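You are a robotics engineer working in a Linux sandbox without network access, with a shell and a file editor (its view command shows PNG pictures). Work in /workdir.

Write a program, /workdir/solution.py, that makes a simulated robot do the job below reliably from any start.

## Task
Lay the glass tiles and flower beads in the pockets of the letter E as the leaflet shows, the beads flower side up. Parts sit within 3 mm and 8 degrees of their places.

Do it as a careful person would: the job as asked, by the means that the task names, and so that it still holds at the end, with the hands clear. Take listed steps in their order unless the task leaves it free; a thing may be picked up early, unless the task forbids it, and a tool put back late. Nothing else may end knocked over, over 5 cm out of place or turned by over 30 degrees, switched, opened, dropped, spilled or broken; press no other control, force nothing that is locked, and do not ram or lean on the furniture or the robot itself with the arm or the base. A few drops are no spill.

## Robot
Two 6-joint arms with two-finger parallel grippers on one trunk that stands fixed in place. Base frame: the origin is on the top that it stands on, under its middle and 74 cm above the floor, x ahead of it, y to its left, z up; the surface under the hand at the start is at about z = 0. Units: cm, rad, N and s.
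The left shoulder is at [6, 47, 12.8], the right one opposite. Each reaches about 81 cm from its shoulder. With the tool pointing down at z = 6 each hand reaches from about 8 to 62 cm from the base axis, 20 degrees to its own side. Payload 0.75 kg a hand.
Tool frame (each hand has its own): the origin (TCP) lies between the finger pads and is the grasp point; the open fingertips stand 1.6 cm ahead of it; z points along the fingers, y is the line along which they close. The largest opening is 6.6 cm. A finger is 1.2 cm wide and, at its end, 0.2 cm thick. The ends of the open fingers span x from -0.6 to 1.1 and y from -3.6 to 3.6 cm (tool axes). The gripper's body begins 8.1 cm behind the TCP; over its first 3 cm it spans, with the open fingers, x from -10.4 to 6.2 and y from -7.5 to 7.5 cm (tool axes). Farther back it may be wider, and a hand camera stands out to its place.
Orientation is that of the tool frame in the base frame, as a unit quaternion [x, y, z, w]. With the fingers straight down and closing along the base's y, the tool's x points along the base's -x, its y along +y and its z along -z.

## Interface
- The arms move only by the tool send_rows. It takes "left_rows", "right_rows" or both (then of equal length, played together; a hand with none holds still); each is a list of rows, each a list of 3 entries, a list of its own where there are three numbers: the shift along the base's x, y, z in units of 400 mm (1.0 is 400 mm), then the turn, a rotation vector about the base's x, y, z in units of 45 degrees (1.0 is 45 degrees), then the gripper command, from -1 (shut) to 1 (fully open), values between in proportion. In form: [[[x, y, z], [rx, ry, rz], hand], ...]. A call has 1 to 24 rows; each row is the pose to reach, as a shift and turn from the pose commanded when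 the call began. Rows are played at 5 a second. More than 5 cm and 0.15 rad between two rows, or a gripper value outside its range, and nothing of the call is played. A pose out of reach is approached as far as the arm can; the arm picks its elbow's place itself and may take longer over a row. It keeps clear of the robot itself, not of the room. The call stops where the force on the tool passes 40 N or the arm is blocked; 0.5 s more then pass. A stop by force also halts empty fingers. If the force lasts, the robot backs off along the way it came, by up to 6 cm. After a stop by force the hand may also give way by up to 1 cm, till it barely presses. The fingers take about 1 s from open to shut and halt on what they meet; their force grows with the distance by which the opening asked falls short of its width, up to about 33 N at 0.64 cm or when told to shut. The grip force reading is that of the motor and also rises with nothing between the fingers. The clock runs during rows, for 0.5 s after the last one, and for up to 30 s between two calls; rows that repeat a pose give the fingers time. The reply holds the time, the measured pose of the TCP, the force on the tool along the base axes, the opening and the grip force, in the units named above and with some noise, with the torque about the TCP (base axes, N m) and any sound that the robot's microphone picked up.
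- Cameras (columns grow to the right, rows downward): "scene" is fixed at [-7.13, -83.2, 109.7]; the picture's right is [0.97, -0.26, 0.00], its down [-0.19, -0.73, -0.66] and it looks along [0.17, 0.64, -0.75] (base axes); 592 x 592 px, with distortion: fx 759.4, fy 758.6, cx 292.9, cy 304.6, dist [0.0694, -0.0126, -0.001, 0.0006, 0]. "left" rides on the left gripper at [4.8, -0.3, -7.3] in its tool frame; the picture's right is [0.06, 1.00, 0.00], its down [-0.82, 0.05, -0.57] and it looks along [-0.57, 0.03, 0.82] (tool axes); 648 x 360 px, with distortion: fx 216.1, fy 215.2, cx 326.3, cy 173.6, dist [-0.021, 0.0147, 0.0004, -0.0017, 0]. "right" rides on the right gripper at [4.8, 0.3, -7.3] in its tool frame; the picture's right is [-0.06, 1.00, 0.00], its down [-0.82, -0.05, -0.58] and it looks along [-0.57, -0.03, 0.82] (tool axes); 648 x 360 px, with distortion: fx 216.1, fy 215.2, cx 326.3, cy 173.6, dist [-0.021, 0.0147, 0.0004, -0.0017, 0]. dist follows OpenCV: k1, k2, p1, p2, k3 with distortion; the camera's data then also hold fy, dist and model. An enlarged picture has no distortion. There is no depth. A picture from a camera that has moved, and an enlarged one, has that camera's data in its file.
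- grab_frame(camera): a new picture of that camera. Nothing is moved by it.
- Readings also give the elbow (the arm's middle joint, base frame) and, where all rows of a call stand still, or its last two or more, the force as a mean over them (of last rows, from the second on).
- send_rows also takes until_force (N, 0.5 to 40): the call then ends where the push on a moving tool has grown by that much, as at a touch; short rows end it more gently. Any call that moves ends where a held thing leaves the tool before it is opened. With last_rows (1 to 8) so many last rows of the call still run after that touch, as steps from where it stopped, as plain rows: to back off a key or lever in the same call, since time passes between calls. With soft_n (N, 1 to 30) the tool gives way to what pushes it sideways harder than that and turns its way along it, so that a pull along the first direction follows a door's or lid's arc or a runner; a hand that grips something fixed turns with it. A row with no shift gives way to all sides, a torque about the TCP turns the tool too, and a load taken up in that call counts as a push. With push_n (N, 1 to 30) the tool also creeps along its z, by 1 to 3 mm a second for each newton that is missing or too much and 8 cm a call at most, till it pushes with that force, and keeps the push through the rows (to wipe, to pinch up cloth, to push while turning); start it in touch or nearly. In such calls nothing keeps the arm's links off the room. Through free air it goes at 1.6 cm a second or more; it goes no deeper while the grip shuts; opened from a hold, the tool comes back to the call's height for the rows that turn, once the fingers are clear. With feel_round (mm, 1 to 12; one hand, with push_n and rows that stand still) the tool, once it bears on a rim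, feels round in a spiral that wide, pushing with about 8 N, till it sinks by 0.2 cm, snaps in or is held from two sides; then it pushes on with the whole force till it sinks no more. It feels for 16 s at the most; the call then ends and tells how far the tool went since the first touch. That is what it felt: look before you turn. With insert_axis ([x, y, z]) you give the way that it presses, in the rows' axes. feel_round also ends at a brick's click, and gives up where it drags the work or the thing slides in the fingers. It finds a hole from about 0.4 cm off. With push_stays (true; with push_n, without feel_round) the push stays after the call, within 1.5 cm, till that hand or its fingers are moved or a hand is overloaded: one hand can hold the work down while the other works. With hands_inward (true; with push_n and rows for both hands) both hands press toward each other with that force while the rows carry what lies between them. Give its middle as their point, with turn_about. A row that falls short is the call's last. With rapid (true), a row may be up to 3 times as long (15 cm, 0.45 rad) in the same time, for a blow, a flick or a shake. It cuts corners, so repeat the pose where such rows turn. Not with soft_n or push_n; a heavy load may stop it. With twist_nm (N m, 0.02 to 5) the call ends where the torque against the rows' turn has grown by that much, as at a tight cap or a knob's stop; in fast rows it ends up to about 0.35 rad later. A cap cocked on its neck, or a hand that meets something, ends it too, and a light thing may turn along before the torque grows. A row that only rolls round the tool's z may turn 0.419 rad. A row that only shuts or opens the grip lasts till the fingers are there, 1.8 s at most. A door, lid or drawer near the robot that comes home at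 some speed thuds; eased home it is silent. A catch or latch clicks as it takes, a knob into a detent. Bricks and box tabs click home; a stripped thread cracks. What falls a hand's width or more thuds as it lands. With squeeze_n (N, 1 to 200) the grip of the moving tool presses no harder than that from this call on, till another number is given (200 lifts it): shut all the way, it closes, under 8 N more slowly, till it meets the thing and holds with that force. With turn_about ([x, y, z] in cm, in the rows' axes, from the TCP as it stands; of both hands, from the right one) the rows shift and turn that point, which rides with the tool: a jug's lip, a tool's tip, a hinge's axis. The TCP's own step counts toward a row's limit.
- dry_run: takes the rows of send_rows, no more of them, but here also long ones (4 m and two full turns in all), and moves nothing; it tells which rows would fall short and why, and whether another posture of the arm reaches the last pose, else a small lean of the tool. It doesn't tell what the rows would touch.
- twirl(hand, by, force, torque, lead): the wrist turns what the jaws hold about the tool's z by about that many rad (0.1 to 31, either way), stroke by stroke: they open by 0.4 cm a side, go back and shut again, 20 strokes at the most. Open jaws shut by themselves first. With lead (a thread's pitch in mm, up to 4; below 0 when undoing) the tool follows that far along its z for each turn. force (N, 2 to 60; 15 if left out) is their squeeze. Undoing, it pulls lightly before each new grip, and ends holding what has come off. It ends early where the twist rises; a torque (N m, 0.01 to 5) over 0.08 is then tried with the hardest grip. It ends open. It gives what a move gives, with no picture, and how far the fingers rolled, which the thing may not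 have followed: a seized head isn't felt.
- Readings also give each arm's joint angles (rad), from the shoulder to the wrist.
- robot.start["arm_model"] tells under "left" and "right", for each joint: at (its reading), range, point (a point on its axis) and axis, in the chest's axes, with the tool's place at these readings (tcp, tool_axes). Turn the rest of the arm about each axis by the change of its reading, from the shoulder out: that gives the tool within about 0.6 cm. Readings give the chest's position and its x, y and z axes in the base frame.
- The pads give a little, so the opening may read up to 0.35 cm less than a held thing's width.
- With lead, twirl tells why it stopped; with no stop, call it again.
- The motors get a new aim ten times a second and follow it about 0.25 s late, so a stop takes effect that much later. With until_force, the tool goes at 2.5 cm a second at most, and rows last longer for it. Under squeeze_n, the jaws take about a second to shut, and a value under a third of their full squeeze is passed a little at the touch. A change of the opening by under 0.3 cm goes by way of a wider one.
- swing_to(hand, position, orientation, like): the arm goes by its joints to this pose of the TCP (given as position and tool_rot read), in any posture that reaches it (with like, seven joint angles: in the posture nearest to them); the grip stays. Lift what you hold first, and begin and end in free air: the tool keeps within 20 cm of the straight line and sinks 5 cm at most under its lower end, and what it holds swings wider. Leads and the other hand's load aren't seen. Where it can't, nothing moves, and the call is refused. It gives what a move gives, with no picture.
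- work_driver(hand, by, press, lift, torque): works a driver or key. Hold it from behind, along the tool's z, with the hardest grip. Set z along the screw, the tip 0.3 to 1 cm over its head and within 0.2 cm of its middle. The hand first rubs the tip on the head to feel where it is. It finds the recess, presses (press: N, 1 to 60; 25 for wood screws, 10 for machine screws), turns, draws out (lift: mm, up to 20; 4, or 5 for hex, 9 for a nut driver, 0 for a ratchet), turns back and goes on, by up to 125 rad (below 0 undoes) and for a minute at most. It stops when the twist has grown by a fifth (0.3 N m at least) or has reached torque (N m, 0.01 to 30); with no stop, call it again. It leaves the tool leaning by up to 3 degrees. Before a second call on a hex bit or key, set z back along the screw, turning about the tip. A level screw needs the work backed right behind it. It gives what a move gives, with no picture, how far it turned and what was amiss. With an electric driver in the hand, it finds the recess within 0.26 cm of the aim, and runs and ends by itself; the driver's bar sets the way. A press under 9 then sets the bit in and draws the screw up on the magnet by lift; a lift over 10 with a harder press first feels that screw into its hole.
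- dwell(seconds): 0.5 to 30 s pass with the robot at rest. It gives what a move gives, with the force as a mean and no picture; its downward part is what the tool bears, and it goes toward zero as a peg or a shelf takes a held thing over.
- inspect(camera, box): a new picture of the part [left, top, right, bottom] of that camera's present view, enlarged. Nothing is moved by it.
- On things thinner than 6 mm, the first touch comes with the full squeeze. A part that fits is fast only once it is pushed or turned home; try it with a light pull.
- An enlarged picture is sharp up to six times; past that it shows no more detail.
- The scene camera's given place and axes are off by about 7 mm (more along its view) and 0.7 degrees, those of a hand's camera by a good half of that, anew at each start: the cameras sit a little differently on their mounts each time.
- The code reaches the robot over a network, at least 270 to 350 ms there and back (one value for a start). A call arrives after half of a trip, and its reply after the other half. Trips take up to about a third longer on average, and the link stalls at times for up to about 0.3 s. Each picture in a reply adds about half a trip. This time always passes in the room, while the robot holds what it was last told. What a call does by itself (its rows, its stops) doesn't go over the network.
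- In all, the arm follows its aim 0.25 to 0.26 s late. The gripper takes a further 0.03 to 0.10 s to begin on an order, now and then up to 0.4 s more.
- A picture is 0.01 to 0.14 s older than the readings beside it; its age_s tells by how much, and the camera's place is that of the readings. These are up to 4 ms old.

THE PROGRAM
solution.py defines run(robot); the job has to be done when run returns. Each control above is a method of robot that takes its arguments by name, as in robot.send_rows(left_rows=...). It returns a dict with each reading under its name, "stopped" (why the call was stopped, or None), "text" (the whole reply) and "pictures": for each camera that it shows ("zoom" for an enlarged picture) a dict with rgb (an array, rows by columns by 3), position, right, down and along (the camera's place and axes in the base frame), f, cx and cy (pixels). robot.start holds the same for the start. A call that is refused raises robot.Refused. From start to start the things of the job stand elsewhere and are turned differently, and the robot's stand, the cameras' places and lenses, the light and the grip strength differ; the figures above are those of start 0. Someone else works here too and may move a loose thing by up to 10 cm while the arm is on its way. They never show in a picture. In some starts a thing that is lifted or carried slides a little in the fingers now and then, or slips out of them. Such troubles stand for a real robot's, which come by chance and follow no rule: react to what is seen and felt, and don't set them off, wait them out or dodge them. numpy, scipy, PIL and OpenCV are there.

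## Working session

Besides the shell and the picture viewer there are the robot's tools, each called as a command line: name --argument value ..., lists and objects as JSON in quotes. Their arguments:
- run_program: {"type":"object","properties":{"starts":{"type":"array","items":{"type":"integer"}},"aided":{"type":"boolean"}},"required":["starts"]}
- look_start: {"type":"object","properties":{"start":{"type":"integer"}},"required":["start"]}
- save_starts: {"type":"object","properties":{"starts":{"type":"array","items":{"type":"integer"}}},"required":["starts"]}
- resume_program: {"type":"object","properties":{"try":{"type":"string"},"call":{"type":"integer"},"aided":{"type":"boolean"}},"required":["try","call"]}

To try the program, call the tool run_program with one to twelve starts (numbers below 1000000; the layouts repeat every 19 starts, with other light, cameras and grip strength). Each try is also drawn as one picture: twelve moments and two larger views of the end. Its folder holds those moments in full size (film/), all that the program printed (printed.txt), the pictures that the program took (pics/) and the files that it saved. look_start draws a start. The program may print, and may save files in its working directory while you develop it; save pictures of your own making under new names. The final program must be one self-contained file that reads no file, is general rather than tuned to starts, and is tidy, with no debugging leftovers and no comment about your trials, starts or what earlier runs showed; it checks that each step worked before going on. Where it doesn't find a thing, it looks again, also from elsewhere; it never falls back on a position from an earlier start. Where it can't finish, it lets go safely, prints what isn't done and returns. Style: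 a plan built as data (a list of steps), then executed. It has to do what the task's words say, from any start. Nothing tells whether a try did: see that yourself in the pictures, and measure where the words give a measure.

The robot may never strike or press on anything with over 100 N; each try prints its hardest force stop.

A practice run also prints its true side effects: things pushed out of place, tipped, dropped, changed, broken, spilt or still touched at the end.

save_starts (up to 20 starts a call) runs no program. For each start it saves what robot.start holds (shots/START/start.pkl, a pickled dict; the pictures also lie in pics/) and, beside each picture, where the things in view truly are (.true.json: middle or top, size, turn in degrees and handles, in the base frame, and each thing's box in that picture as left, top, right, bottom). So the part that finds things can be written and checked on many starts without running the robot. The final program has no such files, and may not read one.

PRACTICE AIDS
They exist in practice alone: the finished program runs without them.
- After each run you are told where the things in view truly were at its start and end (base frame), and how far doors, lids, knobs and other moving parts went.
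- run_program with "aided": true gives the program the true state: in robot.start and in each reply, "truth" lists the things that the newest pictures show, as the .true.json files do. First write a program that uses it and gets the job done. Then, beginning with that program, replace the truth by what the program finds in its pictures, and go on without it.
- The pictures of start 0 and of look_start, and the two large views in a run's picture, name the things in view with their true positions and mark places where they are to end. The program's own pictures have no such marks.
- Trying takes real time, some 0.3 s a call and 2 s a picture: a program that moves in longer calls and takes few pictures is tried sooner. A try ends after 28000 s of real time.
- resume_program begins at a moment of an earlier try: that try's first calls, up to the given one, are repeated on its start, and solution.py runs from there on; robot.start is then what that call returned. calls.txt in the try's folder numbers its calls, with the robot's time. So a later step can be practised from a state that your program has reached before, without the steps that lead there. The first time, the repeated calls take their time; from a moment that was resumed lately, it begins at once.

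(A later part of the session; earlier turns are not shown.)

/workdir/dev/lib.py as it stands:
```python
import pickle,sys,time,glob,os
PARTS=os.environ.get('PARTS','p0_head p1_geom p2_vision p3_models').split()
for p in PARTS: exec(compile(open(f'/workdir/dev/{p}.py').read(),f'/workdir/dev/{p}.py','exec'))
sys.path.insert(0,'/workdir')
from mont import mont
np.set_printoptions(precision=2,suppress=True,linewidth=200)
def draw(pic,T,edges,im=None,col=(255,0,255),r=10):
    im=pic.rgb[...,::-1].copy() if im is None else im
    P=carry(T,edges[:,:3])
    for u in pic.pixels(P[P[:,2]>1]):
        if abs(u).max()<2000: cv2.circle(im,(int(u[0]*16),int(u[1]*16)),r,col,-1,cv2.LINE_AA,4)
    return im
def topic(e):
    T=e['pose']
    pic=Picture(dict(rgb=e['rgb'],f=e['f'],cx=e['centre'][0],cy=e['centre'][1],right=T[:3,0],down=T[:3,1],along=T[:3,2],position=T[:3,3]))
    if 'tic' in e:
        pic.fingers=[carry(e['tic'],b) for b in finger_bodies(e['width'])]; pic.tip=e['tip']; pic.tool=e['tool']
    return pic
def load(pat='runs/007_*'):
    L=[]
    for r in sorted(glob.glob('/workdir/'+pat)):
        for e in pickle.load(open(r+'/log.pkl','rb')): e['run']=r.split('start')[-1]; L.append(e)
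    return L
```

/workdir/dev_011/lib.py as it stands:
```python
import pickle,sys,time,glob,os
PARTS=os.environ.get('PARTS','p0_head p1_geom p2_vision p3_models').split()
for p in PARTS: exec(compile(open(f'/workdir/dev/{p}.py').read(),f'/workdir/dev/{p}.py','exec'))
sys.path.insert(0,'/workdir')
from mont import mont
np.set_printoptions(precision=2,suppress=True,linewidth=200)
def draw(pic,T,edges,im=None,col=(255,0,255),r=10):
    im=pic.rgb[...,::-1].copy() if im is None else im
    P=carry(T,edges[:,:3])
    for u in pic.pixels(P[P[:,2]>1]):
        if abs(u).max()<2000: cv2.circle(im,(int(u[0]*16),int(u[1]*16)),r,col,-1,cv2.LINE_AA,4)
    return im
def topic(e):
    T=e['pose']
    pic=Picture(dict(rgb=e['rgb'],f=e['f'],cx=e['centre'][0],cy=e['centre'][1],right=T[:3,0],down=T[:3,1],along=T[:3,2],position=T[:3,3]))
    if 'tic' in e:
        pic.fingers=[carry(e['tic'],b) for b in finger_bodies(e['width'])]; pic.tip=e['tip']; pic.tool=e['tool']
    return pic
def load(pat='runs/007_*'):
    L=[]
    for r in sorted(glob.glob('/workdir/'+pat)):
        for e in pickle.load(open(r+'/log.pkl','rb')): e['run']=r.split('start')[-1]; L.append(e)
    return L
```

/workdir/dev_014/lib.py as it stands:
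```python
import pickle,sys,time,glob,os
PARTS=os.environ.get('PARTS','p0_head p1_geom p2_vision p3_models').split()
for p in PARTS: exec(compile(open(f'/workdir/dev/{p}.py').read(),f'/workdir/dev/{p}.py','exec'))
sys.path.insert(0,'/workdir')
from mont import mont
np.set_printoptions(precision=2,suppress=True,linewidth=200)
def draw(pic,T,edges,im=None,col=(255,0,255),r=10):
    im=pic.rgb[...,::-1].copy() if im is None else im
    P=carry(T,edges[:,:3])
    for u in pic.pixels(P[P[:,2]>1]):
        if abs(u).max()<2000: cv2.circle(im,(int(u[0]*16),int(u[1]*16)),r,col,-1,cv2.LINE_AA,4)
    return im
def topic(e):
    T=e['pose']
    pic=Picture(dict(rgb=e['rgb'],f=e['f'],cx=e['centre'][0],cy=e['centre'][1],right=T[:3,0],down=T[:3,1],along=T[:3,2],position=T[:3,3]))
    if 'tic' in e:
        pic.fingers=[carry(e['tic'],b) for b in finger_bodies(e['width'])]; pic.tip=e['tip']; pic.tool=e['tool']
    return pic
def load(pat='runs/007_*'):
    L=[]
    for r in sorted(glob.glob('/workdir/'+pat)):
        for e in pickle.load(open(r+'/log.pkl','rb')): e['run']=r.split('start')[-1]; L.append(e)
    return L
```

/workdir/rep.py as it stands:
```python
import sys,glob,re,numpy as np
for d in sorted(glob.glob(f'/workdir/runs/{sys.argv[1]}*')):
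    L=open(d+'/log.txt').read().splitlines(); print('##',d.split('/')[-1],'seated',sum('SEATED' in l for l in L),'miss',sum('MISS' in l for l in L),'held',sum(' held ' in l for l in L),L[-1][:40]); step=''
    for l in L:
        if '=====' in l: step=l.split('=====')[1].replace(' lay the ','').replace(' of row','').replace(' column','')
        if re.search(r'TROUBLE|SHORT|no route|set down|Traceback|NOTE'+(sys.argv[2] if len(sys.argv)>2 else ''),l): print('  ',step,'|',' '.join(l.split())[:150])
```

run_program --starts '[8,10,13,14,16,18,21]'

```text
start 8: the program ran to its end; ended at 92 s after 77 calls; force stops 0; side effects: none; picture: runs/016_start8/film.png
truly, at the start (base frame, cm): pocketed ee letter middle [33.0, 11.3, 1.3], turned -85.0 degrees; glass tile middle [32.5, 33.7, 1.0], turned 175.0 degrees; glass tile middle [21.2, 42.6, 0.6], turned 101.0 degrees; glass tile middle [35.1, 23.2, 1.0], turned -127.0 degrees; flower bead middle [32.2, 44.0, 0.6], turned 21.0 degrees; glass tile middle [20.3, 26.4, 1.0], turned -164.0 degrees; glass tile middle [14.3, 30.9, 0.6], turned -35.0 degrees; flower bead middle [43.0, 34.2, 0.6], turned -21.0 degrees; glass tile middle [43.6, 43.3, 0.6], turned 85.0 degrees; glass tile middle [26.1, -26.4, 0.6], turned -83.0 degrees; flower bead middle [45.3, -22.9, 0.6], turned 111.0 degrees; glass tile middle [42.7, -9.9, 0.6], turned -170.0 degrees; glass tile middle [32.8, -4.7, 1.0], turned -151.0 degrees; glass tile middle [6.1, -19.2, 0.6], turned -108.0 degrees; glass tile middle [10.1, -8.7, 0.6], turned -77.0 degrees; glass tile middle [26.3, -21.2, 0.6], turned 1.0 degrees
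truly, at the end (base frame, cm): pocketed ee letter middle [33.0, 11.3, 1.3], turned -85.0 degrees; glass tile middle [32.5, 33.7, 1.0], turned 175.0 degrees; glass tile middle [21.2, 42.6, 0.6], turned 101.0 degrees; glass tile middle [35.1, 23.2, 1.0], turned -127.0 degrees; flower bead middle [32.2, 44.0, 0.6], turned 21.0 degrees; glass tile middle [20.3, 26.4, 1.0], turned -164.0 degrees; glass tile middle [14.3, 30.9, 0.6], turned -35.0 degrees; flower bead middle [43.0, 34.2, 0.6], turned -21.0 degrees; glass tile middle [43.6, 43.3, 0.6], turned 85.0 degrees; glass tile middle [26.1, -26.4, 0.6], turned -83.0 degrees; flower bead middle [45.3, -22.9, 0.6], turned 111.0 degrees; glass tile middle [42.7, -9.9, 0.6], turned -170.0 degrees; glass tile middle [32.8, -4.7, 1.0], turned -151.0 degrees; glass tile middle [6.1, -19.2, 0.6], turned -108.0 degrees; glass tile middle [10.1, -8.7, 0.6], turned -77.0 degrees; glass tile middle [26.3, -21.2, 0.6], turned 1.0 degrees
Could not calibrate the right hand: the letter had been moved.
Not done: the green tile of row 1, column 1 does not sit in its pocket.
Not done: the green tile of row 1, column 3 does not sit in its pocket.
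Not done: the green tile of row 4, column 3 does not sit in its pocket.
Not done: the green tile of row 7, column 1 does not sit in its pocket.
Not done: the green tile of row 7, column 3 does not sit in its pocket.
Not done: the yellow tile of row 1, column 2 does not sit in its pocket.
Not done: the yellow tile of row 3, column 1 does not sit in its pocket.
Not done: the yellow tile of row 5, column 1 does not sit in its pocket.
Not done: the yellow tile of row 7, column 2 does not sit in its pocket.
Not done: the blue bead of row 4, column 1 does not sit in its pocket.
Not done: the blue bead of row 4, column 4 does not sit in its pocket.
Not done: the red bead of row 1, column 4 does not sit in its pocket.
Not done: the red bead of row 7, column 4 does not sit in its pocket.
Not done: the white tile of row 2, column 1 does not sit in its pocket.
Not done: the white tile of row 4, column 2 does not sit in its pocket.
Not done: the white tile of row 6, column 1 does not sit in its pocket.

start 10: the program ran to its end; ended at 617 s after 508 calls; force stops 0; side effects: none; picture: runs/016_start10/film.png
truly, at the start (base frame, cm): pocketed ee letter middle [34.0, 11.2, 1.3], turned 96.0 degrees; glass tile middle [25.5, 24.6, 1.0], turned -178.0 degrees; glass tile middle [47.4, 24.7, 0.6], turned -11.0 degrees; glass tile middle [28.1, 37.4, 1.0], turned -13.0 degrees; flower bead middle [37.0, 24.4, 1.0], turned 137.0 degrees; glass tile middle [40.0, 46.2, 0.6], turned -179.0 degrees; glass tile middle [47.1, 41.4, 0.6], turned -3.0 degrees; flower bead middle [34.2, 35.2, 1.0], turned -150.0 degrees; glass tile middle [31.1, 48.3, 0.6], turned -101.0 degrees; glass tile middle [34.6, -21.4, 0.6], turned -68.0 degrees; flower bead middle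 [45.8, -18.8, 0.6], turned 93.0 degrees; glass tile middle [46.6, 0.4, 0.6], turned -44.0 degrees; glass tile middle [32.6, 0.8, 0.6], turned -87.0 degrees; glass tile middle [57.1, -12.9, 0.6], turned -108.0 degrees; glass tile middle [17.3, 13.9, 0.6], turned 143.0 degrees; glass tile middle [40.3, -13.4, 1.0], turned 167.0 degrees
truly, at the end (base frame, cm): pocketed ee letter middle [33.8, 12.0, 1.3], turned 94.0 degrees; glass tile middle [43.0, 8.2, 2.7], turned -176.0 degrees; glass tile middle [37.2, 7.7, 2.7], turned 4.0 degrees; glass tile middle [42.6, 14.2, 2.7], turned -86.0 degrees; flower bead middle [24.5, 15.9, 2.7], turned 95.0 degrees; glass tile middle [28.1, 7.0, 2.7], turned -176.0 degrees; glass tile middle [42.8, 11.1, 2.7], turned 5.0 degrees; flower bead middle [33.5, 16.6, 2.7], turned 139.0 degrees; glass tile middle [33.8, 10.6, 2.7], turned -176.0 degrees; glass tile middle [25.1, 6.8, 2.7], turned -86.0 degrees; flower bead middle [34.0, 7.4, 2.7], turned 50.0 degrees; glass tile middle [24.9, 9.9, 2.7], turned -85.0 degrees; glass tile middle [40.0, 8.0, 2.7], turned 4.0 degrees; glass tile middle [24.6, 12.7, 2.7], turned -86.0 degrees; glass tile middle [31.1, 7.3, 2.7], turned 94.0 degrees; glass tile middle [33.6, 13.4, 2.7], turned -175.0 degrees

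start 13: the program ran to its end; ended at 1018 s after 789 calls; force stops 0; side effects: none; picture: runs/016_start13/film.png
truly, at the start (base frame, cm): pocketed ee letter middle [25.0, 10.0, 1.3], turned -90.0 degrees; glass tile middle [18.8, 44.7, 0.6], turned 9.0 degrees; glass tile middle [37.3, 46.1, 0.6], turned 2.0 degrees; glass tile middle [23.9, 43.2, 0.6], turned 54.0 degrees; flower bead middle [10.5, 11.3, 0.6], turned -84.0 degrees; glass tile middle [3.0, 14.4, 0.6], turned 138.0 degrees; glass tile middle [41.2, 23.4, 0.6], turned -163.0 degrees; flower bead middle [29.5, 28.4, 1.0], turned 68.0 degrees; glass tile middle [40.7, -1.5, 0.6], turned -65.0 degrees; glass tile middle [26.7, -10.3, 1.0], turned -168.0 degrees; flower bead middle [6.0, -8.0, 0.6], turned 107.0 degrees; glass tile middle [22.3, -8.5, 1.0], turned -178.0 degrees; glass tile middle [36.0, -6.5, 0.6], turned -24.0 degrees; glass tile middle [19.6, 24.4, 1.0], turned -136.0 degrees; glass tile middle [40.5, 14.7, 0.6], turned 169.0 degrees; glass tile middle [41.6, -17.5, 0.6], turned -149.0 degrees
truly, at the end (base frame, cm): pocketed ee letter middle [25.4, 11.5, 1.3], turned -87.0 degrees; glass tile middle [16.5, 9.6, 2.7], turned -87.0 degrees; glass tile middle [16.4, 12.5, 2.7], turned -87.0 degrees; glass tile middle [34.1, 16.5, 2.7], turned 93.0 degrees; flower bead middle [34.6, 7.6, 2.7], turned -88.0 degrees; glass tile middle [19.2, 15.7, 2.7], turned -177.0 degrees; glass tile middle [34.3, 13.4, 2.7], turned -177.0 degrees; flower bead middle [25.6, 7.1, 2.7], turned 2.0 degrees; glass tile middle [25.3, 13.0, 2.7], turned -87.0 degrees; glass tile middle [16.2, 15.5, 2.7], turned -176.0 degrees; flower bead middle [25.1, 15.9, 2.7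], turned -169.0 degrees; glass tile middle [22.2, 15.9, 2.7], turned -177.0 degrees; glass tile middle [31.1, 16.3, 2.7], turned 3.0 degrees; glass tile middle [34.4, 10.5, 2.7], turned -177.0 degrees; glass tile middle [28.1, 16.2, 2.7], turned -177.0 degrees; glass tile middle [25.5, 10.0, 2.7], turned -87.0 degrees

start 14: the program ran to its end; ended at 1274 s after 1109 calls; force stops 0; side effects: none; picture: runs/016_start14/film.png
truly, at the start (base frame, cm): pocketed ee letter middle [30.0, -10.0, 1.3], turned -90.0 degrees; glass tile middle [25.3, 17.4, 1.0], turned 90.0 degrees; glass tile middle [42.9, -0.1, 0.6], turned 164.0 degrees; glass tile middle [11.7, 20.4, 0.6], turned -136.0 degrees; flower bead middle [11.2, -2.3, 0.6], turned -160.0 degrees; glass tile middle [11.4, -8.5, 0.6], turned -179.0 degrees; glass tile middle [44.1, 24.5, 0.6], turned -37.0 degrees; flower bead middle [32.0, 3.0, 1.0], turned -141.0 degrees; glass tile middle [43.0, 5.5, 0.6], turned 52.0 degrees; glass tile middle [13.2, -15.9, 0.6], turned -173.0 degrees; flower bead middle [34.5, -26.2, 1.0], turned -171.0 degrees; glass tile middle [27.6, -43.9, 0.6], turned 162.0 degrees; glass tile middle [44.3, -17.8, 0.6], turned -100.0 degrees; glass tile middle [13.3, -27.0, 0.6], turned 36.0 degrees; glass tile middle [8.2, -35.9, 0.6], turned 150.0 degrees; glass tile middle [24.8, -19.2, 0.6], turned 2.0 degrees
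truly, at the end (base frame, cm): pocketed ee letter middle [30.6, -9.5, 1.3], turned -91.0 degrees; glass tile middle [21.7, -10.8, 2.7], turned 89.0 degrees; glass tile middle [27.8, -4.9, 2.7], turned 179.0 degrees; glass tile middle [21.7, -4.8, 2.7], turned 179.0 degrees; flower bead middle [21.6, -13.8, 2.7], turned -136.0 degrees; glass tile middle [36.7, -5.2, 2.7], turned 89.0 degrees; glass tile middle [33.7, -5.1, 2.7], turned -91.0 degrees; flower bead middle [30.5, -14.1, 2.7], turned -91.0 degrees; glass tile middle [30.6, -8.1, 2.7], turned -1.0 degrees; glass tile middle [39.6, -11.3, 2.7], turned 179.0 degrees; flower bead middle [30.6, -5.1, 2.7], turned 134.0 degrees; glass tile middle [39.7, -8.3, 2.7], turned -91.0 degrees; glass tile middle [24.7, -4.9, 2.7], turned -91.0 degrees; glass tile middle [39.7, -5.3, 2.7], turned 89.0 degrees; glass tile middle [21.7, -7.9, 2.7], turned 179.0 degrees; glass tile middle [30.7, -11.1, 2.7], turned -1.0 degrees
Could not lay the yellow tile of row 7, column 2: something is in the way of the fingers.

start 16: the program ran to its end; ended at 793 s after 624 calls; force stops 0; side effects: none; picture: runs/016_start16/film.png
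truly, at the start (base frame, cm): pocketed ee letter middle [24.1, -0.9, 1.3], turned -87.0 degrees; glass tile middle [21.2, 40.0, 0.6], turned 65.0 degrees; glass tile middle [32.4, 33.6, 0.6], turned -17.0 degrees; flower bead middle [3.8, 19.8, 0.6], turned 24.0 degrees; glass tile middle [34.0, 22.4, 0.6], turned -126.0 degrees; glass tile middle [19.5, 27.0, 1.0], turned 16.0 degrees; flower bead middle [7.9, 33.1, 0.6], turned 40.0 degrees; glass tile middle [6.4, 7.9, 0.6], turned -165.0 degrees; glass tile middle [4.4, -23.7, 0.6], turned 74.0 degrees; flower bead middle [-4.8, -7.2, 0.6], turned -117.0 degrees; glass tile middle [28.9, -15.1, 0.6], turned -73.0 degrees; glass tile middle [20.7, -34.6, 0.6], turned -130.0 degrees; glass tile middle [13.1, -26.6, 1.0], turned 87.0 degrees; glass tile middle [33.2, -21.9, 0.6], turned -9.0 degrees; flower bead middle [31.2, 11.1, 0.6], turned -15.0 degrees; leaflet middle [49.1, 8.7, 13.3], turned -87.0 degrees
truly, at the end (base frame, cm): pocketed ee letter middle [24.1, -1.8, 1.3], turned -87.0 degrees; glass tile middle [32.8, 3.2, 2.7], turned 3.0 degrees; glass tile middle [32.9, 0.3, 2.7], turned -177.0 degrees; glass tile middle [24.2, -3.2, 2.7], turned 3.0 degrees; flower bead middle [33.3, -5.7, 2.7], turned 48.0 degrees; glass tile middle [24.1, -0.3, 2.7], turned -86.0 degrees; glass tile middle [26.8, 2.9, 2.7], turned 3.0 degrees; flower bead middle [23.8, 2.8, 2.7], turned 139.0 degrees; glass tile middle [17.8, 2.3, 2.7], turned -177.0 degrees; glass tile middle [33.1, -2.9, 2.7], turned 93.0 degrees; flower bead middle [24.3, -6.3, 2.7], turned 138.0 degrees; glass tile middle [20.8, 2.6, 2.7], turned 3.0 degrees; glass tile middle [29.8, 3.0, 2.7], turned -177.0 degrees; glass tile middle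 [14.9, 2.2, 2.7], turned -177.0 degrees; glass tile middle [15.1, -0.8, 2.7], turned 93.0 degrees; glass tile middle [15.1, -3.8, 2.7], turned 3.0 degrees

start 18: the program ran to its end; ended at 720 s after 600 calls; force stops 0; side effects: none; picture: runs/016_start18/film.png
truly, at the start (base frame, cm): pocketed ee letter middle [38.2, 11.2, 1.3], turned -90.0 degrees; glass tile middle [51.1, 31.5, 0.6], turned -147.0 degrees; glass tile middle [35.4, 49.2, 0.6], turned 130.0 degrees; glass tile middle [39.3, -4.5, 1.0], turned 64.0 degrees; flower bead middle [26.4, 27.4, 1.0], turned 66.0 degrees; glass tile middle [18.6, 40.2, 0.6], turned 106.0 degrees; glass tile middle [42.7, 36.5, 1.0], turned -5.0 degrees; flower bead middle [18.6, 29.9, 0.6], turned -31.0 degrees; glass tile middle [52.0, 1.1, 0.6], turned 113.0 degrees; glass tile middle [17.7, -6.1, 0.6], turned -151.0 degrees; flower bead middle [12.4, -9.9, 0.6], turned -7.0 degrees; glass tile middle [12.3, 12.5, 0.6], turned -21.0 degrees; glass tile middle [28.1, -5.3, 1.0], turned 60.0 degrees; glass tile middle [25.5, -25.3, 0.6], turned 22.0 degrees; glass tile middle [33.7, -3.1, 1.0], turned -83.0 degrees; glass tile middle [35.1, -23.5, 0.6], turned -56.0 degrees
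truly, at the end (base frame, cm): pocketed ee letter middle [38.4, 11.3, 1.3], turned -90.0 degrees; glass tile middle [47.3, 10.0, 2.7], turned 90.0 degrees; glass tile middle [41.4, 15.8, 2.7], turned 90.0 degrees; glass tile middle [29.4, 15.8, 2.7], turned 0.0 degrees; flower bead middle [47.4, 7.0, 2.7], turned 0.0 degrees; glass tile middle [32.3, 15.8, 2.7], turned 91.0 degrees; glass tile middle [47.3, 13.0, 2.7], turned -90.0 degrees; flower bead middle [38.3, 15.8, 2.7], turned 45.0 degrees; glass tile middle [44.3, 15.9, 2.7], turned -180.0 degrees; glass tile middle [47.3, 16.0, 2.7], turned -90.0 degrees; flower bead middle [38.4, 6.9, 2.7], turned 0.0 degrees; glass tile middle [35.3, 15.8, 2.7], turned 0.0 degrees; glass tile middle [38.3, 12.9, 2.7], turned 0.0 degrees; glass tile middle [38.3, 9.8, 2.7], turned -90.0 degrees; glass tile middle [29.3, 12.8, 2.7], turned -90.0 degrees; glass tile middle [29.4, 9.7, 2.7], turned 1.0 degrees

start 21: the program ran to its end; ended at 87 s after 71 calls; force stops 0; side effects: none; picture: runs/016_start21/film.png
truly, at the start (base frame, cm): pocketed ee letter middle [40.6, 0.4, 1.3], turned -81.0 degrees; glass tile middle [23.3, -1.8, 0.6], turned -124.0 degrees; glass tile middle [9.3, 8.6, 0.6], turned 140.0 degrees; glass tile middle [50.1, -14.5, 0.6], turned 130.0 degrees; flower bead middle [17.7, -1.6, 0.6], turned 78.0 degrees; glass tile middle [30.3, 36.0, 0.6], turned 47.0 degrees; glass tile middle [19.6, 21.7, 0.6], turned -19.0 degrees; glass tile middle [15.9, 31.3, 0.6], turned -146.0 degrees; glass tile middle [43.6, -36.7, 0.6], turned 75.0 degrees; flower bead middle [32.0, -12.9, 1.0], turned 147.0 degrees; glass tile middle [46.5, -19.6, 0.6], turned 1.0 degrees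; glass tile middle [36.9, -13.4, 1.0], turned -9.0 degrees; glass tile middle [18.6, -17.6, 0.6], turned 115.0 degrees; glass tile middle [16.0, -30.4, 0.6], turned -77.0 degrees; glass tile middle [11.0, -26.2, 0.6], turned -42.0 degrees; flower bead middle [31.4, -31.0, 0.6], turned -95.0 degrees
truly, at the end (base frame, cm): pocketed ee letter middle [40.6, 0.4, 1.3], turned -81.0 degrees; glass tile middle [23.3, -1.8, 0.6], turned -124.0 degrees; glass tile middle [9.3, 8.6, 0.6], turned 140.0 degrees; glass tile middle [50.1, -14.5, 0.6], turned 130.0 degrees; flower bead middle [17.7, -1.6, 0.6], turned 78.0 degrees; glass tile middle [30.3, 36.0, 0.6], turned 47.0 degrees; glass tile middle [19.6, 21.7, 0.6], turned -19.0 degrees; flower bead middle [47.5, 27.1, 0.6], turned 114.0 degrees; glass tile middle [15.9, 31.3, 0.6], turned -146.0 degrees; glass tile middle [43.6, -36.7, 0.6], turned 75.0 degrees; flower bead middle [32.0, -12.9, 1.0], turned 147.0 degrees; glass tile middle [46.5, -19.6, 0.6], turned 1.0 degrees; glass tile middle [36.9, -13.4, 1.0], turned -9.0 degrees; glass tile middle [18.6, -17.6, 0.6], turned 115.0 degrees; glass tile middle [16.0, -30.4, 0.6], turned -77.0 degrees; glass tile middle [11.0, -26.2, 0.6], turned -42.0 degrees
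Could not calibrate the right hand: the letter had been moved.
Not done: the green tile of row 1, column 1 does not sit in its pocket.
Not done: the green tile of row 1, column 3 does not sit in its pocket.
Not done: the green tile of row 4, column 3 does not sit in its pocket.
Not done: the green tile of row 7, column 1 does not sit in its pocket.
Not done: the green tile of row 7, column 3 does not sit in its pocket.
Not done: the yellow tile of row 1, column 2 does not sit in its pocket.
Not done: the yellow tile of row 3, column 1 does not sit in its pocket.
Not done: the yellow tile of row 5, column 1 does not sit in its pocket.
Not done: the yellow tile of row 7, column 2 does not sit in its pocket.
Not done: the blue bead of row 4, column 1 does not sit in its pocket.
Not done: the blue bead of row 4, column 4 does not sit in its pocket.
Not done: the red bead of row 1, column 4 does not sit in its pocket.
Not done: the red bead of row 7, column 4 does not sit in its pocket.
Not done: the white tile of row 2, column 1 does not sit in its pocket.
Not done: the white tile of row 4, column 2 does not sit in its pocket.
Not done: the white tile of row 6, column 1 does not sit in its pocket.
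```

```bash
cd /workdir && cut -c1-190 runs/016_start8/log.txt | head -48; echo; cut -c1-190 runs/016_start21/log.txt | sed -n 1,36p
```

```text
   0.0 p-1 ===== find the letter and the leaflet
   7.1 p1 find letter 456 1.00 [322.79 107.09  25.     0.     0.   -84.43]
   7.1 p1 leaflet 154 0.75 [480.67 148.55   0.     0.     0.     4.03]
   7.1 p1 ===== calibrate the left hand
  12.2 p1    went left [45.67 -0.94 11.   -0.01  0.  ] 12 [ 2.49 -6.31  1.03]
  12.2 p2   fingers 0.98 [ 3.22  3.22 -2.7  -0.02  0.03  0.04]
  12.2 p2   letter 371 0.98 [-3.09 -2.76  5.28 -3.46 -3.13  2.04]
  15.5 p2    went left [45.22 -0.92  9.    0.78  0.  ] 6 [-0.55  4.32 -6.4 ]
  15.5 p2 reply keys ['stopped', 'text', '1.52 times; it has an f, cx and cy of its own', 'pictures']
  15.5 p3   fingers 0.99 [ 3.23  3.24 -2.74  0.01  0.01  0.06]
  15.5 p3   letter 275 0.99 [-0.67 -3.47  5.57 -3.7  -3.13  0.21]
  20.0 p3    went left [45.7  -0.97  7.   -0.78  0.  ] 12 [-0.5   0.33 -7.26]
  20.0 p4   fingers 0.70 [ 3.21  3.19 -2.76 -0.01  0.    0.01]
  20.0 p4   letter 267 1.00 [-0.88  6.49  3.86 -3.38 -3.04  0.31]
  20.0 p4 calibrate 1 [33.57 12.35 -1.46] [ -0.     4.53   2.79 -84.03  12.22  -1.4 ] 3.36
  20.0 p4 ===== calibrate the right hand
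  24.9 p4    went left [25.  0. 24.  0.  0.] 13 [-4.32  6.3  -8.98]
  29.9 p4    went right [61.28  1.13 11.    0.    0.52] 18 [3.7  2.61 6.34]
  29.9 p5   fingers 0.96 [-1.4   5.62 -5.64  0.04 -0.06 -0.3 ]
  29.9 p5   letter 191 0.45 [-8.92 -9.7   3.41  3.12 -0.99 -2.2 ]
  32.6 p5    went right [53.37  1.13 20.    0.    0.52] 3 [-2.39 -4.39 -2.16]
  32.6 p6 find letter 433 0.92 [324.89 130.82  25.     0.     0.   -82.63]
  32.6 p6 TROUBLE the letter had been moved 
  35.7 p6    went right [61.5   1.15 11.    0.    0.52] 3 [ 0.24  5.68 -2.66]
  35.7 p7   fingers 0.98 [-1.37  5.61 -5.68  0.05 -0.   -0.29]
  35.7 p7   letter 188 0.46 [-0.01  0.75  2.81  3.24 -0.83 -2.87]
  38.4 p7    went right [53.59  1.15 20.    0.    0.52] 3 [-0.12 -3.66  0.75]
  38.4 p8 find letter 430 0.91 [325.77 130.99  25.     0.     0.   -82.64]
  38.4 p8 TROUBLE the letter had been moved 
  41.5 p8    went right [61.55  1.15 11.    0.    0.52] 3 [ 1.49  0.98 -2.15]
  41.5 p9   fingers 0.98 [-1.39  5.62 -5.62  0.04 -0.01 -0.29]
  41.5 p9   letter 378 0.97 [12.88 -4.95 10.29  1.03  1.45 -0.11]
  44.1 p9    went right [62.84  1.16  9.   -0.31  0.52] 3 [ 1.24  2.2  -9.88]
  44.1 p10   fingers 0.97 [-1.39  5.62 -5.65  0.04 -0.02 -0.3 ]
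  44.1 p10   letter 377 0.97 [ 5.78 -5.19  9.13  0.81  1.08  0.22]
  47.2 p10    went right [64.62  1.14  7.    0.31  0.52] 5 [-1.33  2.18 -7.58]
  47.2 p11   fingers 1.00 [-1.43  5.64 -5.61  0.06 -0.05 -0.3 ]
  47.2 p11   letter 134 0.37 [-0.25 -4.3   0.12 -0.9   4.67  2.28]
  50.3 p11    went right [53.09  1.15 20.    0.    0.52] 4 [-1.55 -3.21 -1.25]
  50.3 p12 find letter 435 0.91 [325.35 131.05  25.     0.     0.   -82.67]
  50.3 p12 TROUBLE the letter had been moved 
  53.3 p12    went right [61.54  1.15 11.    0.    0.52] 3 [3.37 3.52 1.34]
  53.3 p13   fingers 0.98 [-1.41  5.64 -5.6   0.07 -0.04 -0.27]
  53.3 p13   letter 387 0.97 [13.19 -4.69 10.43  1.02  1.43 -0.08]
  56.0 p13    went right [62.88  1.16  9.   -0.31  0.52] 3 [ -0.83   0.1  -10.49]
  56.0 p14   fingers 0.93 [-1.4   5.62 -5.63  0.04 -0.   -0.31]
  56.0 p14   letter 362 0.98 [ 6.21 -5.31  8.82  0.81  1.02  0.24]
  59.0 p14    went right [64.56  1.14  7.    0.31  0.52] 5 [ -0.54   0.35 -10.58]

   0.0 p-1 ===== find the letter and the leaflet
   7.0 p1 find letter 518 1.00 [404.04  -0.05  25.     0.     0.   -81.42]
   7.0 p1 leaflet 198 0.97 [571.03  -1.03   0.     0.     0.    -0.15]
   7.0 p1 ===== calibrate the left hand
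  12.6 p1    went left [56.9  -0.93 11.   -0.    0.26] 15 [ 4.18 -4.35  4.03]
  12.6 p2   fingers 0.85 [-0.71  4.11  3.68 -0.05  0.05  0.2 ]
  12.6 p2   letter 338 1.00 [-5.36  8.85 -5.07  0.91  1.1   1.43]
  15.8 p2    went left [57.48 -0.92  9.    0.8   0.26] 6 [-3.99  2.18 -4.96]
  15.8 p2 reply keys ['stopped', 'text', '1.52 times; it has an f, cx and cy of its own', 'pictures']
  15.8 p3   fingers 0.88 [-0.73  4.14  3.69 -0.06  0.01  0.24]
  15.8 p3   letter 297 1.00 [ 0.92 -0.3  -3.76  1.09  0.58  0.11]
  20.1 p3    went left [58.52 -0.93  7.   -0.8   0.26] 12 [ 1.62 -0.95 -6.87]
  20.1 p4   fingers 0.99 [-0.7   4.11  3.67 -0.04  0.04  0.24]
  20.1 p4   letter 330 0.97 [ 4.87  1.56 -5.6   1.17  1.48  0.1 ]
  20.1 p4 calibrate 1 [40.22 -0.07 -1.42] [ -0.    -0.8   -1.8   28.91  -0.27 -29.37] 1.16
  20.1 p4 ===== calibrate the right hand
  25.3 p4    went left [25.  0. 24.  0.  0.] 16 [ -3.14   3.55 -14.49]
  29.7 p4    went right [56.61  0.94 11.    0.    0.26] 15 [5.4  5.67 6.53]
  29.7 p5   fingers 0.62 [-4.19 -0.05  6.45  0.04  0.03 -0.05]
  29.7 p5   letter 425 0.99 [-1.74  2.29 -5.38 -3.61  1.26  1.22]
  32.8 p5    went right [57.55  0.94  9.   -0.8   0.26] 6 [-3.53 -0.94 -7.36]
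  32.8 p6   fingers 0.92 [-4.08 -0.24  7.04  0.07  0.04 -0.49]
  32.8 p6   letter 130 0.42 [ 3.37  0.21 -7.04 -0.28 -0.13 -0.71]
  36.0 p6    went right [52.14  0.94 20.    0.    0.26] 6 [-3.65 -3.53  2.73]
  36.0 p7 find letter 393 0.92 [393.45   1.59  25.     0.     0.   -78.88]
  36.0 p7 TROUBLE the letter had been moved 
  38.9 p7    went right [56.29  0.95 11.    0.    0.26] 3 [ 1.5  -1.39 -5.57]
  38.9 p8   fingers 0.92 [-4.06 -0.25  6.96  0.1   0.04 -0.48]
  38.9 p8   letter 405 0.99 [ 2.23  9.76 -5.65 -3.58  1.27 -0.92]
  42.1 p8    went right [57.52  0.94  9.   -0.8   0.26] 6 [ -2.34   2.44 -10.36]
  42.1 p9   fingers 0.92 [-4.06 -0.24  7.02  0.08  0.04 -0.5 ]
  42.1 p9   letter 109 0.35 [ 4.08  1.05 -2.88  0.94 -3.22 -1.57]
  45.4 p9    went right [52.12  0.94 20.    0.    0.26] 6 [-3.48 -3.31  1.32]
  45.4 p10 find letter 396 0.93 [393.12   1.66  25.     0.     0.   -78.83]
  45.4 p10 TROUBLE the letter had been moved 
  48.4 p10    went right [56.27  0.95 11.    0.    0.26] 3 [ 0.63  2.8  -9.66]
```

```bash
cd /workdir && python3 rep.py 016 | cut -c1-170 | grep -v "calibrate the right"
```

```text
## 016_start10 seated 35 miss 81 held 17  617.2 p182 cpu 38.51
   yellow tile 3, 1 | 297.4 p87 NOTE unconfirmed (2, 0)
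   white tile 6, 1 | 556.7 p164 NOTE search white [27 14 0]
## 016_start13 seated 40 miss 106 held 20 1018.1 p268 cpu 64.62
   green tile 7, 3 | 229.6 p62 NOTE search green [27 14 0]
   green tile 7, 3 | 233.5 p64 NOTE search green [27 40 0]
   green tile 7, 3 | 238.5 p65 NOTE search green [ 27 -14 0]
   green tile 7, 3 | 244.8 p66 NOTE search green [ 27 -40 0]
   green tile 7, 3 | 248.6 p67 NOTE search green [48 14 0]
   green tile 7, 3 | 254.8 p69 NOTE search green [48 40 0]
   green tile 7, 3 | 259.4 p70 NOTE search green [ 48 -14 0]
   green tile 7, 3 | 265.8 p71 NOTE search green [ 48 -40 0]
   green tile 7, 3 | 269.2 p72 NOTE search green [ 5 14 0]
   green tile 7, 3 | 276.2 p74 NOTE search green [ 5 40 0]
   yellow tile 5, 1 | 398.9 p113 TROUBLE the part is not where it was
   yellow tile 7, 2 | 440.6 p125 NOTE search yellow [37.01 46.3 0.02]
   red bead 7, 4 | 617.3 p179 NOTE unconfirmed (6, 3)
   red bead 7, 4 | 621.5 p180 NOTE unconfirmed (6, 3)
   red bead 7, 4 | 626.0 p181 NOTE unconfirmed (6, 3)
   red bead 7, 4 | 626.0 p181 TROUBLE the part does not sit in its pocket
   red bead 7, 4 | 643.6 p184 NOTE examine red [17.2 6.8 2.5] 0.49 [16.57 6.74 3.15] [ 7.65 179.53] True
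   red bead 7, 4 | 666.8 p186 NOTE examine red [7.2 7.4 2.5] 0 [0. 0. 0.6] [ 0. -0.] False
   red bead 7, 4 | 691.4 p188 NOTE examine red [5. 6.8 2.5] 0 [0. 0. 0.6] [ 0. -0.] False
   red bead 7, 4 | 717.0 p191 NOTE examine red [16.4 6.6 2.5] 0.52 [16.64 6.8 2.76] [ 14.51 179.58] False
   red bead 7, 4 | 734.6 p195 set down [ 28. -24. 0.] [31.61 0.81 0.67 -0.02 0.03] 0.00
   white tile 2, 1 | 810.8 p213 NOTE second descent
    put right the yellow tile 5, 1 | 921.1 p247 NOTE unconfirmed (4, 0)
    put right the yellow tile 5, 1 | 924.6 p248 NOTE unconfirmed (4, 0)
    put right the yellow tile 5, 1 | 929.5 p249 NOTE unconfirmed (4, 0)
    put right the yellow tile 5, 1 | 929.5 p249 TROUBLE the part does not sit in its pocket
    put right the yellow tile 5, 1 | 943.8 p252 NOTE examine yellow [22.2 15.8 2.5] 0.58 [22.25 15.91 2.79] [13.2 2.1] True
    put right the yellow tile 5, 1 | 959.3 p255 set down [10. 21. 0.] [26.28 -1.42 0.53 -0.13 0.01] 0.00
    put right the blue bead 4, 1 | 1006.7 p266 NOTE unconfirmed (3, 0)
## 016_start14 seated 32 miss 122 held 20 1273.6 p326 cpu 84.99
   yellow tile 3, 1 | 301.9 p84 TROUBLE the part is not where it was
   yellow tile 3, 1 | 311.7 p85 no route right [11.24 1.42 3.18 -0.37 -0.56]
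   yellow tile 3, 1 | 311.7 p85 no route right [11.24 1.42 3.14 -0.37 -0.38]
   yellow tile 3, 1 | 311.7 p85 no route right [11.24 1.42 3.04 -0.37 0. ]
   yellow tile 3, 1 | 311.7 p85 no route right [11.24 1.42 3.04 1.2 0. ]
   yellow tile 3, 1 | 311.7 p85 no route right [11.24 1.42 3.04 -1.94 0. ]
   yellow tile 3, 1 | 311.7 p85 no route right [11.24 1.42 3.09 -0.37 0.21]
   yellow tile 3, 1 | 311.7 p85 no route right [11.24 1.42 3.09 -0.37 -0.21]
   yellow tile 3, 1 | 311.7 p85 no route right [11.24 1.42 3.09 1.2 -0.21]
   yellow tile 3, 1 | 311.7 p85 TROUBLE the part is out of reach
   yellow tile 3, 1 | 322.0 p86 no route right [11.26 1.42 3.2 -0.37 -0.56]
   yellow tile 3, 1 | 322.0 p86 no route right [11.26 1.42 3.16 -0.37 -0.38]
   yellow tile 3, 1 | 322.0 p86 no route right [11.26 1.42 3.06 -0.37 0. ]
   yellow tile 3, 1 | 322.0 p86 no route right [11.26 1.42 3.06 1.2 0. ]
   yellow tile 3, 1 | 322.0 p86 no route right [11.26 1.42 3.06 -1.94 0. ]
   yellow tile 3, 1 | 322.0 p86 no route right [11.26 1.42 3.12 -0.37 0.21]
   yellow tile 3, 1 | 322.0 p86 no route right [11.26 1.42 3.12 -0.37 -0.21]
   yellow tile 3, 1 | 322.0 p86 no route right [11.26 1.42 3.12 1.2 -0.21]
   yellow tile 3, 1 | 322.0 p86 TROUBLE the part is out of reach
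   yellow tile 3, 1 | 332.4 p87 no route right [11.26 1.42 3.17 -0.37 -0.56]
   yellow tile 3, 1 | 332.4 p87 no route right [11.26 1.42 3.13 -0.37 -0.38]
   yellow tile 3, 1 | 332.4 p87 no route right [11.26 1.42 3.04 -0.37 0. ]
   yellow tile 3, 1 | 332.4 p87 no route right [11.26 1.42 3.04 1.2 0. ]
   yellow tile 3, 1 | 332.4 p87 no route right [11.26 1.42 3.04 -1.94 0. ]
   yellow tile 3, 1 | 332.4 p87 no route right [11.26 1.42 3.09 -0.37 0.21]
   yellow tile 3, 1 | 332.4 p87 no route right [11.26 1.42 3.09 -0.37 -0.21]
   yellow tile 3, 1 | 332.4 p87 no route right [11.26 1.42 3.09 1.2 -0.21]
   yellow tile 3, 1 | 332.4 p87 TROUBLE the part is out of reach
   yellow tile 3, 1 | 342.3 p88 no route right [11.27 1.42 3.22 -0.37 -0.56]
   yellow tile 3, 1 | 342.3 p88 no route right [11.27 1.42 3.18 -0.37 -0.38]
   yellow tile 3, 1 | 342.3 p88 no route right [11.27 1.42 3.08 -0.37 0. ]
   yellow tile 3, 1 | 342.3 p88 no route right [11.27 1.42 3.08 1.2 0. ]
   yellow tile 3, 1 | 342.3 p88 no route right [11.27 1.42 3.08 -1.94 0. ]
   yellow tile 3, 1 | 342.3 p88 no route right [11.27 1.42 3.14 -0.37 0.21]
   yellow tile 3, 1 | 342.3 p88 no route right [11.27 1.42 3.14 -0.37 -0.21]
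   yellow tile 3, 1 | 342.3 p88 no route right [11.27 1.42 3.14 1.2 -0.21]
   yellow tile 3, 1 | 342.3 p88 TROUBLE the part is out of reach
   yellow tile 3, 1 | 342.3 p88 NOTE search yellow [43.6 24.49 0.02]
   yellow tile 5, 1 | 393.0 p100 NOTE search yellow [27 14 0]
   yellow tile 7, 2 | 438.5 p111 NOTE search yellow [27 14 0]
   yellow tile 7, 2 | 447.6 p113 NOTE search yellow [27 40 0]
   yellow tile 7, 2 | 452.3 p114 NOTE search yellow [ 27 -14 0]
   yellow tile 7, 2 | 458.7 p115 NOTE search yellow [ 27 -40 0]
   yellow tile 7, 2 | 462.4 p116 NOTE search yellow [48 14 0]
   yellow tile 7, 2 | 468.6 p118 NOTE search yellow [48 40 0]
   yellow tile 7, 2 | 472.9 p119 NOTE search yellow [ 48 -14 0]
   yellow tile 7, 2 | 479.3 p120 NOTE search yellow [ 48 -40 0]
   yellow tile 7, 2 | 483.0 p121 NOTE search yellow [ 5 14 0]
   yellow tile 7, 2 | 489.9 p123 NOTE search yellow [ 5 40 0]
   yellow tile 7, 2 | 493.8 p124 NOTE search yellow [ 5 -14 0]
   yellow tile 7, 2 | 502.5 p125 NOTE search yellow [ 5 -40 0]
   yellow tile 7, 2 | 508.9 p127 no route right [11.18 1.42 3.09 -0.37 -0.56]
   yellow tile 7, 2 | 508.9 p127 no route right [11.18 1.42 3.05 -0.37 -0.38]
   yellow tile 7, 2 | 508.9 p127 no route right [11.18 1.42 2.96 -0.37 0. ]
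   yellow tile 7, 2 | 508.9 p127 no route right [11.18 1.42 2.96 1.2 0. ]
   yellow tile 7, 2 | 508.9 p127 no route right [11.18 1.42 2.96 -1.94 0. ]
   yellow tile 7, 2 | 508.9 p127 no route right [11.18 1.42 3.01 -0.37 0.21]
   yellow tile 7, 2 | 508.9 p127 no route right [11.18 1.42 3.01 -0.37 -0.21]
   yellow tile 7, 2 | 508.9 p127 no route right [11.18 1.42 3.01 1.2 -0.21]
   yellow tile 7, 2 | 508.9 p127 TROUBLE the part is out of reach
   yellow tile 7, 2 | 519.6 p128 no route right [11.2 1.42 3.12 -0.37 -0.56]
   yellow tile 7, 2 | 519.6 p128 no route right [11.2 1.42 3.08 -0.37 -0.38]
   yellow tile 7, 2 | 519.6 p128 no route right [11.2 1.42 2.99 -0.37 0. ]
   yellow tile 7, 2 | 519.6 p128 no route right [11.2 1.42 2.99 1.2 0. ]
   yellow tile 7, 2 | 519.6 p128 no route right [11.2 1.42 2.99 -1.95 0. ]
   yellow tile 7, 2 | 519.6 p128 no route right [11.2 1.42 3.04 -0.37 0.21]
   yellow tile 7, 2 | 519.6 p128 no route right [11.2 1.42 3.04 -0.37 -0.21]
   yellow tile 7, 2 | 519.6 p128 no route right [11.2 1.42 3.04 1.2 -0.21]
   yellow tile 7, 2 | 519.6 p128 TROUBLE the part is out of reach
   yellow tile 7, 2 | 530.3 p129 no route right [11.2 1.42 3.19 -0.37 -0.56]
   yellow tile 7, 2 | 530.3 p129 no route right [11.2 1.42 3.16 -0.37 -0.38]
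   yellow tile 7, 2 | 530.3 p129 no route right [11.2 1.42 3.06 -0.37 0. ]
   yellow tile 7, 2 | 530.3 p129 no route right [11.2 1.42 3.06 1.2 0. ]
   yellow tile 7, 2 | 530.3 p129 no route right [11.2 1.42 3.06 -1.94 0. ]
   yellow tile 7, 2 | 530.3 p129 no route right [11.2 1.42 3.11 -0.37 0.21]
   yellow tile 7, 2 | 530.3 p129 no route right [11.2 1.42 3.11 -0.37 -0.21]
   yellow tile 7, 2 | 530.3 p129 no route right [11.2 1.42 3.11 1.2 -0.21]
   yellow tile 7, 2 | 530.3 p129 TROUBLE the part is out of reach
   yellow tile 7, 2 | 540.9 p130 no route right [11.25 1.42 3.18 -0.37 -0.56]
   yellow tile 7, 2 | 540.9 p130 no route right [11.25 1.42 3.14 -0.37 -0.38]
   yellow tile 7, 2 | 540.9 p130 no route right [11.25 1.42 3.05 -0.37 0. ]
   yellow tile 7, 2 | 540.9 p130 no route right [11.25 1.42 3.05 1.2 0. ]
   yellow tile 7, 2 | 540.9 p130 no route right [11.25 1.42 3.05 -1.94 0. ]
   yellow tile 7, 2 | 540.9 p130 no route right [11.25 1.42 3.1 -0.37 0.21]
   yellow tile 7, 2 | 540.9 p130 no route right [11.25 1.42 3.1 -0.37 -0.21]
   yellow tile 7, 2 | 540.9 p130 no route right [11.25 1.42 3.1 1.2 -0.21]
   yellow tile 7, 2 | 540.9 p130 TROUBLE the part is out of reach
   yellow tile 7, 2 | 540.9 p130 NOTE search yellow [27 14 0]
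   yellow tile 7, 2 | 556.1 p132 NOTE search yellow [27 40 0]
   yellow tile 7, 2 | 560.8 p133 NOTE search yellow [ 27 -14 0]
   yellow tile 7, 2 | 567.0 p134 NOTE search yellow [ 27 -40 0]
   yellow tile 7, 2 | 570.7 p135 NOTE search yellow [48 14 0]
   yellow tile 7, 2 | 576.9 p137 NOTE search yellow [48 40 0]
   yellow tile 7, 2 | 581.3 p138 NOTE search yellow [ 48 -14 0]
   yellow tile 7, 2 | 587.7 p139 NOTE search yellow [ 48 -40 0]
   yellow tile 7, 2 | 591.2 p140 NOTE search yellow [ 5 14 0]
   yellow tile 7, 2 | 598.0 p142 NOTE search yellow [ 5 40 0]
   yellow tile 7, 2 | 601.9 p143 NOTE search yellow [ 5 -14 0]
   yellow tile 7, 2 | 610.8 p144 NOTE search yellow [ 5 -40 0]
   yellow tile 7, 2 | 617.0 p146 no route right [11.22 1.42 3.15 -0.37 -0.56]
   yellow tile 7, 2 | 617.0 p146 no route right [11.22 1.42 3.11 -0.37 -0.38]
   yellow tile 7, 2 | 617.0 p146 no route right [11.22 1.42 3.02 -0.37 0. ]
   yellow tile 7, 2 | 617.0 p146 no route right [11.22 1.42 3.02 1.2 0. ]
   yellow tile 7, 2 | 617.0 p146 no route right [11.22 1.42 3.02 -1.94 0. ]
   yellow tile 7, 2 | 617.0 p146 no route right [11.22 1.42 3.07 -0.37 0.21]
   yellow tile 7, 2 | 617.0 p146 no route right [11.22 1.42 3.07 -0.37 -0.21]
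   yellow tile 7, 2 | 617.0 p146 no route right [11.22 1.42 3.07 1.2 -0.21]
   yellow tile 7, 2 | 617.0 p146 TROUBLE the part is out of reach
   yellow tile 7, 2 | 626.9 p147 no route right [11.23 1.42 3.16 -0.37 -0.56]
   yellow tile 7, 2 | 636.1 p148 TROUBLE something is in the way of the fingers
   white tile 6, 1 | 857.3 p218 NOTE search white [ 17.85 -32.3 0. ]
   white tile 6, 1 | 873.7 p222 NOTE search white [ 22.68 -38.53 0. ]
   white tile 6, 1 | 876.5 p224 NOTE search white [ 22.68 -38.53 0. ]
   white tile 6, 1 | 886.8 p226 NOTE search white [ 37.5 -33.75 0. ]
   white tile 6, 1 | 889.6 p228 NOTE search white [ 37.5 -33.75 0. ]
   white tile 6, 1 | 895.0 p229 NOTE search white [ 37.5 -33.75 0. ]
   white tile 6, 1 | 902.7 p230 NOTE search white [27 14 0]
   white tile 6, 1 | 909.9 p231 NOTE search white [27 40 0]
   white tile 6, 1 | 913.6 p233 NOTE search white [ 27 -14 0]
   white tile 6, 1 | 920.6 p234 NOTE search white [ 27 -40 0]
   white tile 6, 1 | 924.2 p235 NOTE search white [48 14 0]
   white tile 6, 1 | 930.3 p236 NOTE search white [48 40 0]
   white tile 6, 1 | 933.8 p238 NOTE search white [ 48 -14 0]
   white tile 6, 1 | 940.9 p239 NOTE search white [ 48 -40 0]
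   white tile 6, 1 | 944.3 p240 NOTE search white [ 5 14 0]
   white tile 6, 1 | 951.2 p241 NOTE search white [ 5 40 0]
   white tile 6, 1 | 954.2 p243 NOTE search white [ 5 -14 0]
   white tile 6, 1 | 963.7 p244 NOTE search white [ 5 -40 0]
   white tile 6, 1 | 966.6 p245 NOTE search white [ 27.9 -35.02 0. ]
   white tile 6, 1 | 970.9 p246 NOTE search white [27.89 10.14 0. ]
   white tile 6, 1 | 978.2 p248 TROUBLE no white part is to be seen
   white tile 6, 1 | 1001.8 p252 NOTE examine white [ 29.8 -11. 2.5] 0 [0. 0. 0.6] [ 0. -0.] False
   white tile 6, 1 | 1016.1 p254 NOTE examine white [ 29.4 -14.4 2.5] 0 [0. 0. 0.6] [ 0. -0.] False
   white tile 6, 1 | 1030.3 p256 NOTE examine white [ 25. -21.6 2.5] 0.18 [ 24.62 -21.81 1.55] [ 25.59 -89.43] True
   white tile 6, 1 | 1030.3 p256 NOTE search white [29.75 -9.75 0. ]
   white tile 6, 1 | 1036.6 p258 NOTE search white [29.75 -9.75 0. ]
   white tile 6, 1 | 1041.9 p259 NOTE search white [29.75 -9.75 0. ]
   white tile 6, 1 | 1049.5 p260 NOTE search white [27 14 0]
   white tile 6, 1 | 1057.4 p261 NOTE search white [27 40 0]
   white tile 6, 1 | 1061.1 p263 NOTE search white [ 27 -14 0]
   white tile 6, 1 | 1068.2 p264 NOTE search white [ 27 -40 0]
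   white tile 6, 1 | 1071.8 p265 NOTE search white [48 14 0]
   white tile 6, 1 | 1077.8 p266 NOTE search white [48 40 0]
   white tile 6, 1 | 1081.2 p268 NOTE search white [ 48 -14 0]
   white tile 6, 1 | 1088.3 p269 NOTE search white [ 48 -40 0]
   white tile 6, 1 | 1147.2 p292 TROUBLE the part does not go into its pocket
   white tile 6, 1 | 1150.5 p292 set down [13. 6. 0.] [53.67 1.44 0.5 0.11 0.17] 0.00
## 016_start16 seated 37 miss 85 held 21  793.2 p212 cpu 51.64
   green tile 1, 1 | 78.9 p13 TROUBLE the part is not in the fingers
   green tile 1, 1 | 98.2 p16 NOTE examine green [32.4 33.6 2.5] 0.77 [32.66 33.18 0.53] [ 0.4 163.35] True
   green tile 1, 1 | 109.9 p19 set down [13. 21. 0.] [26.95 -1.31 0.51 -0.18 0. ] 0.00
   green tile 7, 3 | 259.0 p62 NOTE search green [27 14 0]
   green tile 7, 3 | 263.1 p64 NOTE search green [27 40 0]
   green tile 7, 3 | 267.9 p65 NOTE search green [ 27 -14 0]
   yellow tile 7, 2 | 441.5 p115 NOTE poor hold
   yellow tile 7, 2 | 441.5 p115 set down [ 13. -15. 0.] [32.7 1.36 0.24 0.3 0.19] 0.00
   blue bead 4, 1 | 516.6 p134 NOTE unconfirmed (3, 0)
   blue bead 4, 4 | 570.8 p146 NOTE unconfirmed (3, 3)
    put right the red bead 7, 4 | 784.8 p211 NOTE unconfirmed (6, 3)
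## 016_start18 seated 35 miss 99 held 18  720.2 p210 cpu 45.14
   green tile 1, 3 | 110.8 p25 TROUBLE the part is not in the fingers
   green tile 1, 3 | 131.0 p28 NOTE examine green [39.2 -4.8 2.5] 0.87 [39.24 -4.3 0.92] [ 0.92 -115.32] True
   green tile 1, 3 | 150.5 p31 set down [10. 21. 0.] [26.01 -1.42 0.51 -0.14 0.37] 0.00
   yellow tile 3, 1 | 391.9 p104 NOTE unconfirmed (2, 0)
   white tile 6, 1 | 670.1 p195 no route left [14.25 -0.48 3.26 -0.81 -0.38]
## 016_start21 seated 0 miss 0 held 0   87.2 p22 cpu 7.46
## 016_start8 seated 0 miss 0 held 0   91.8 p24 cpu 7.60
```

```bash
cd /workdir && python3 dev/show.py 016_start8 2 1.0 5 11 && cp pics/v.png pics/v1.png && python3 dev/show.py 016_start21 2 1.0 6 5 && python3 -c "
import cv2,numpy as np
cv2.imwrite('pics/v.png',np.vstack([cv2.imread('pics/v1.png'),cv2.imread('pics/v.png')]))"
```

```text
(no output)
```

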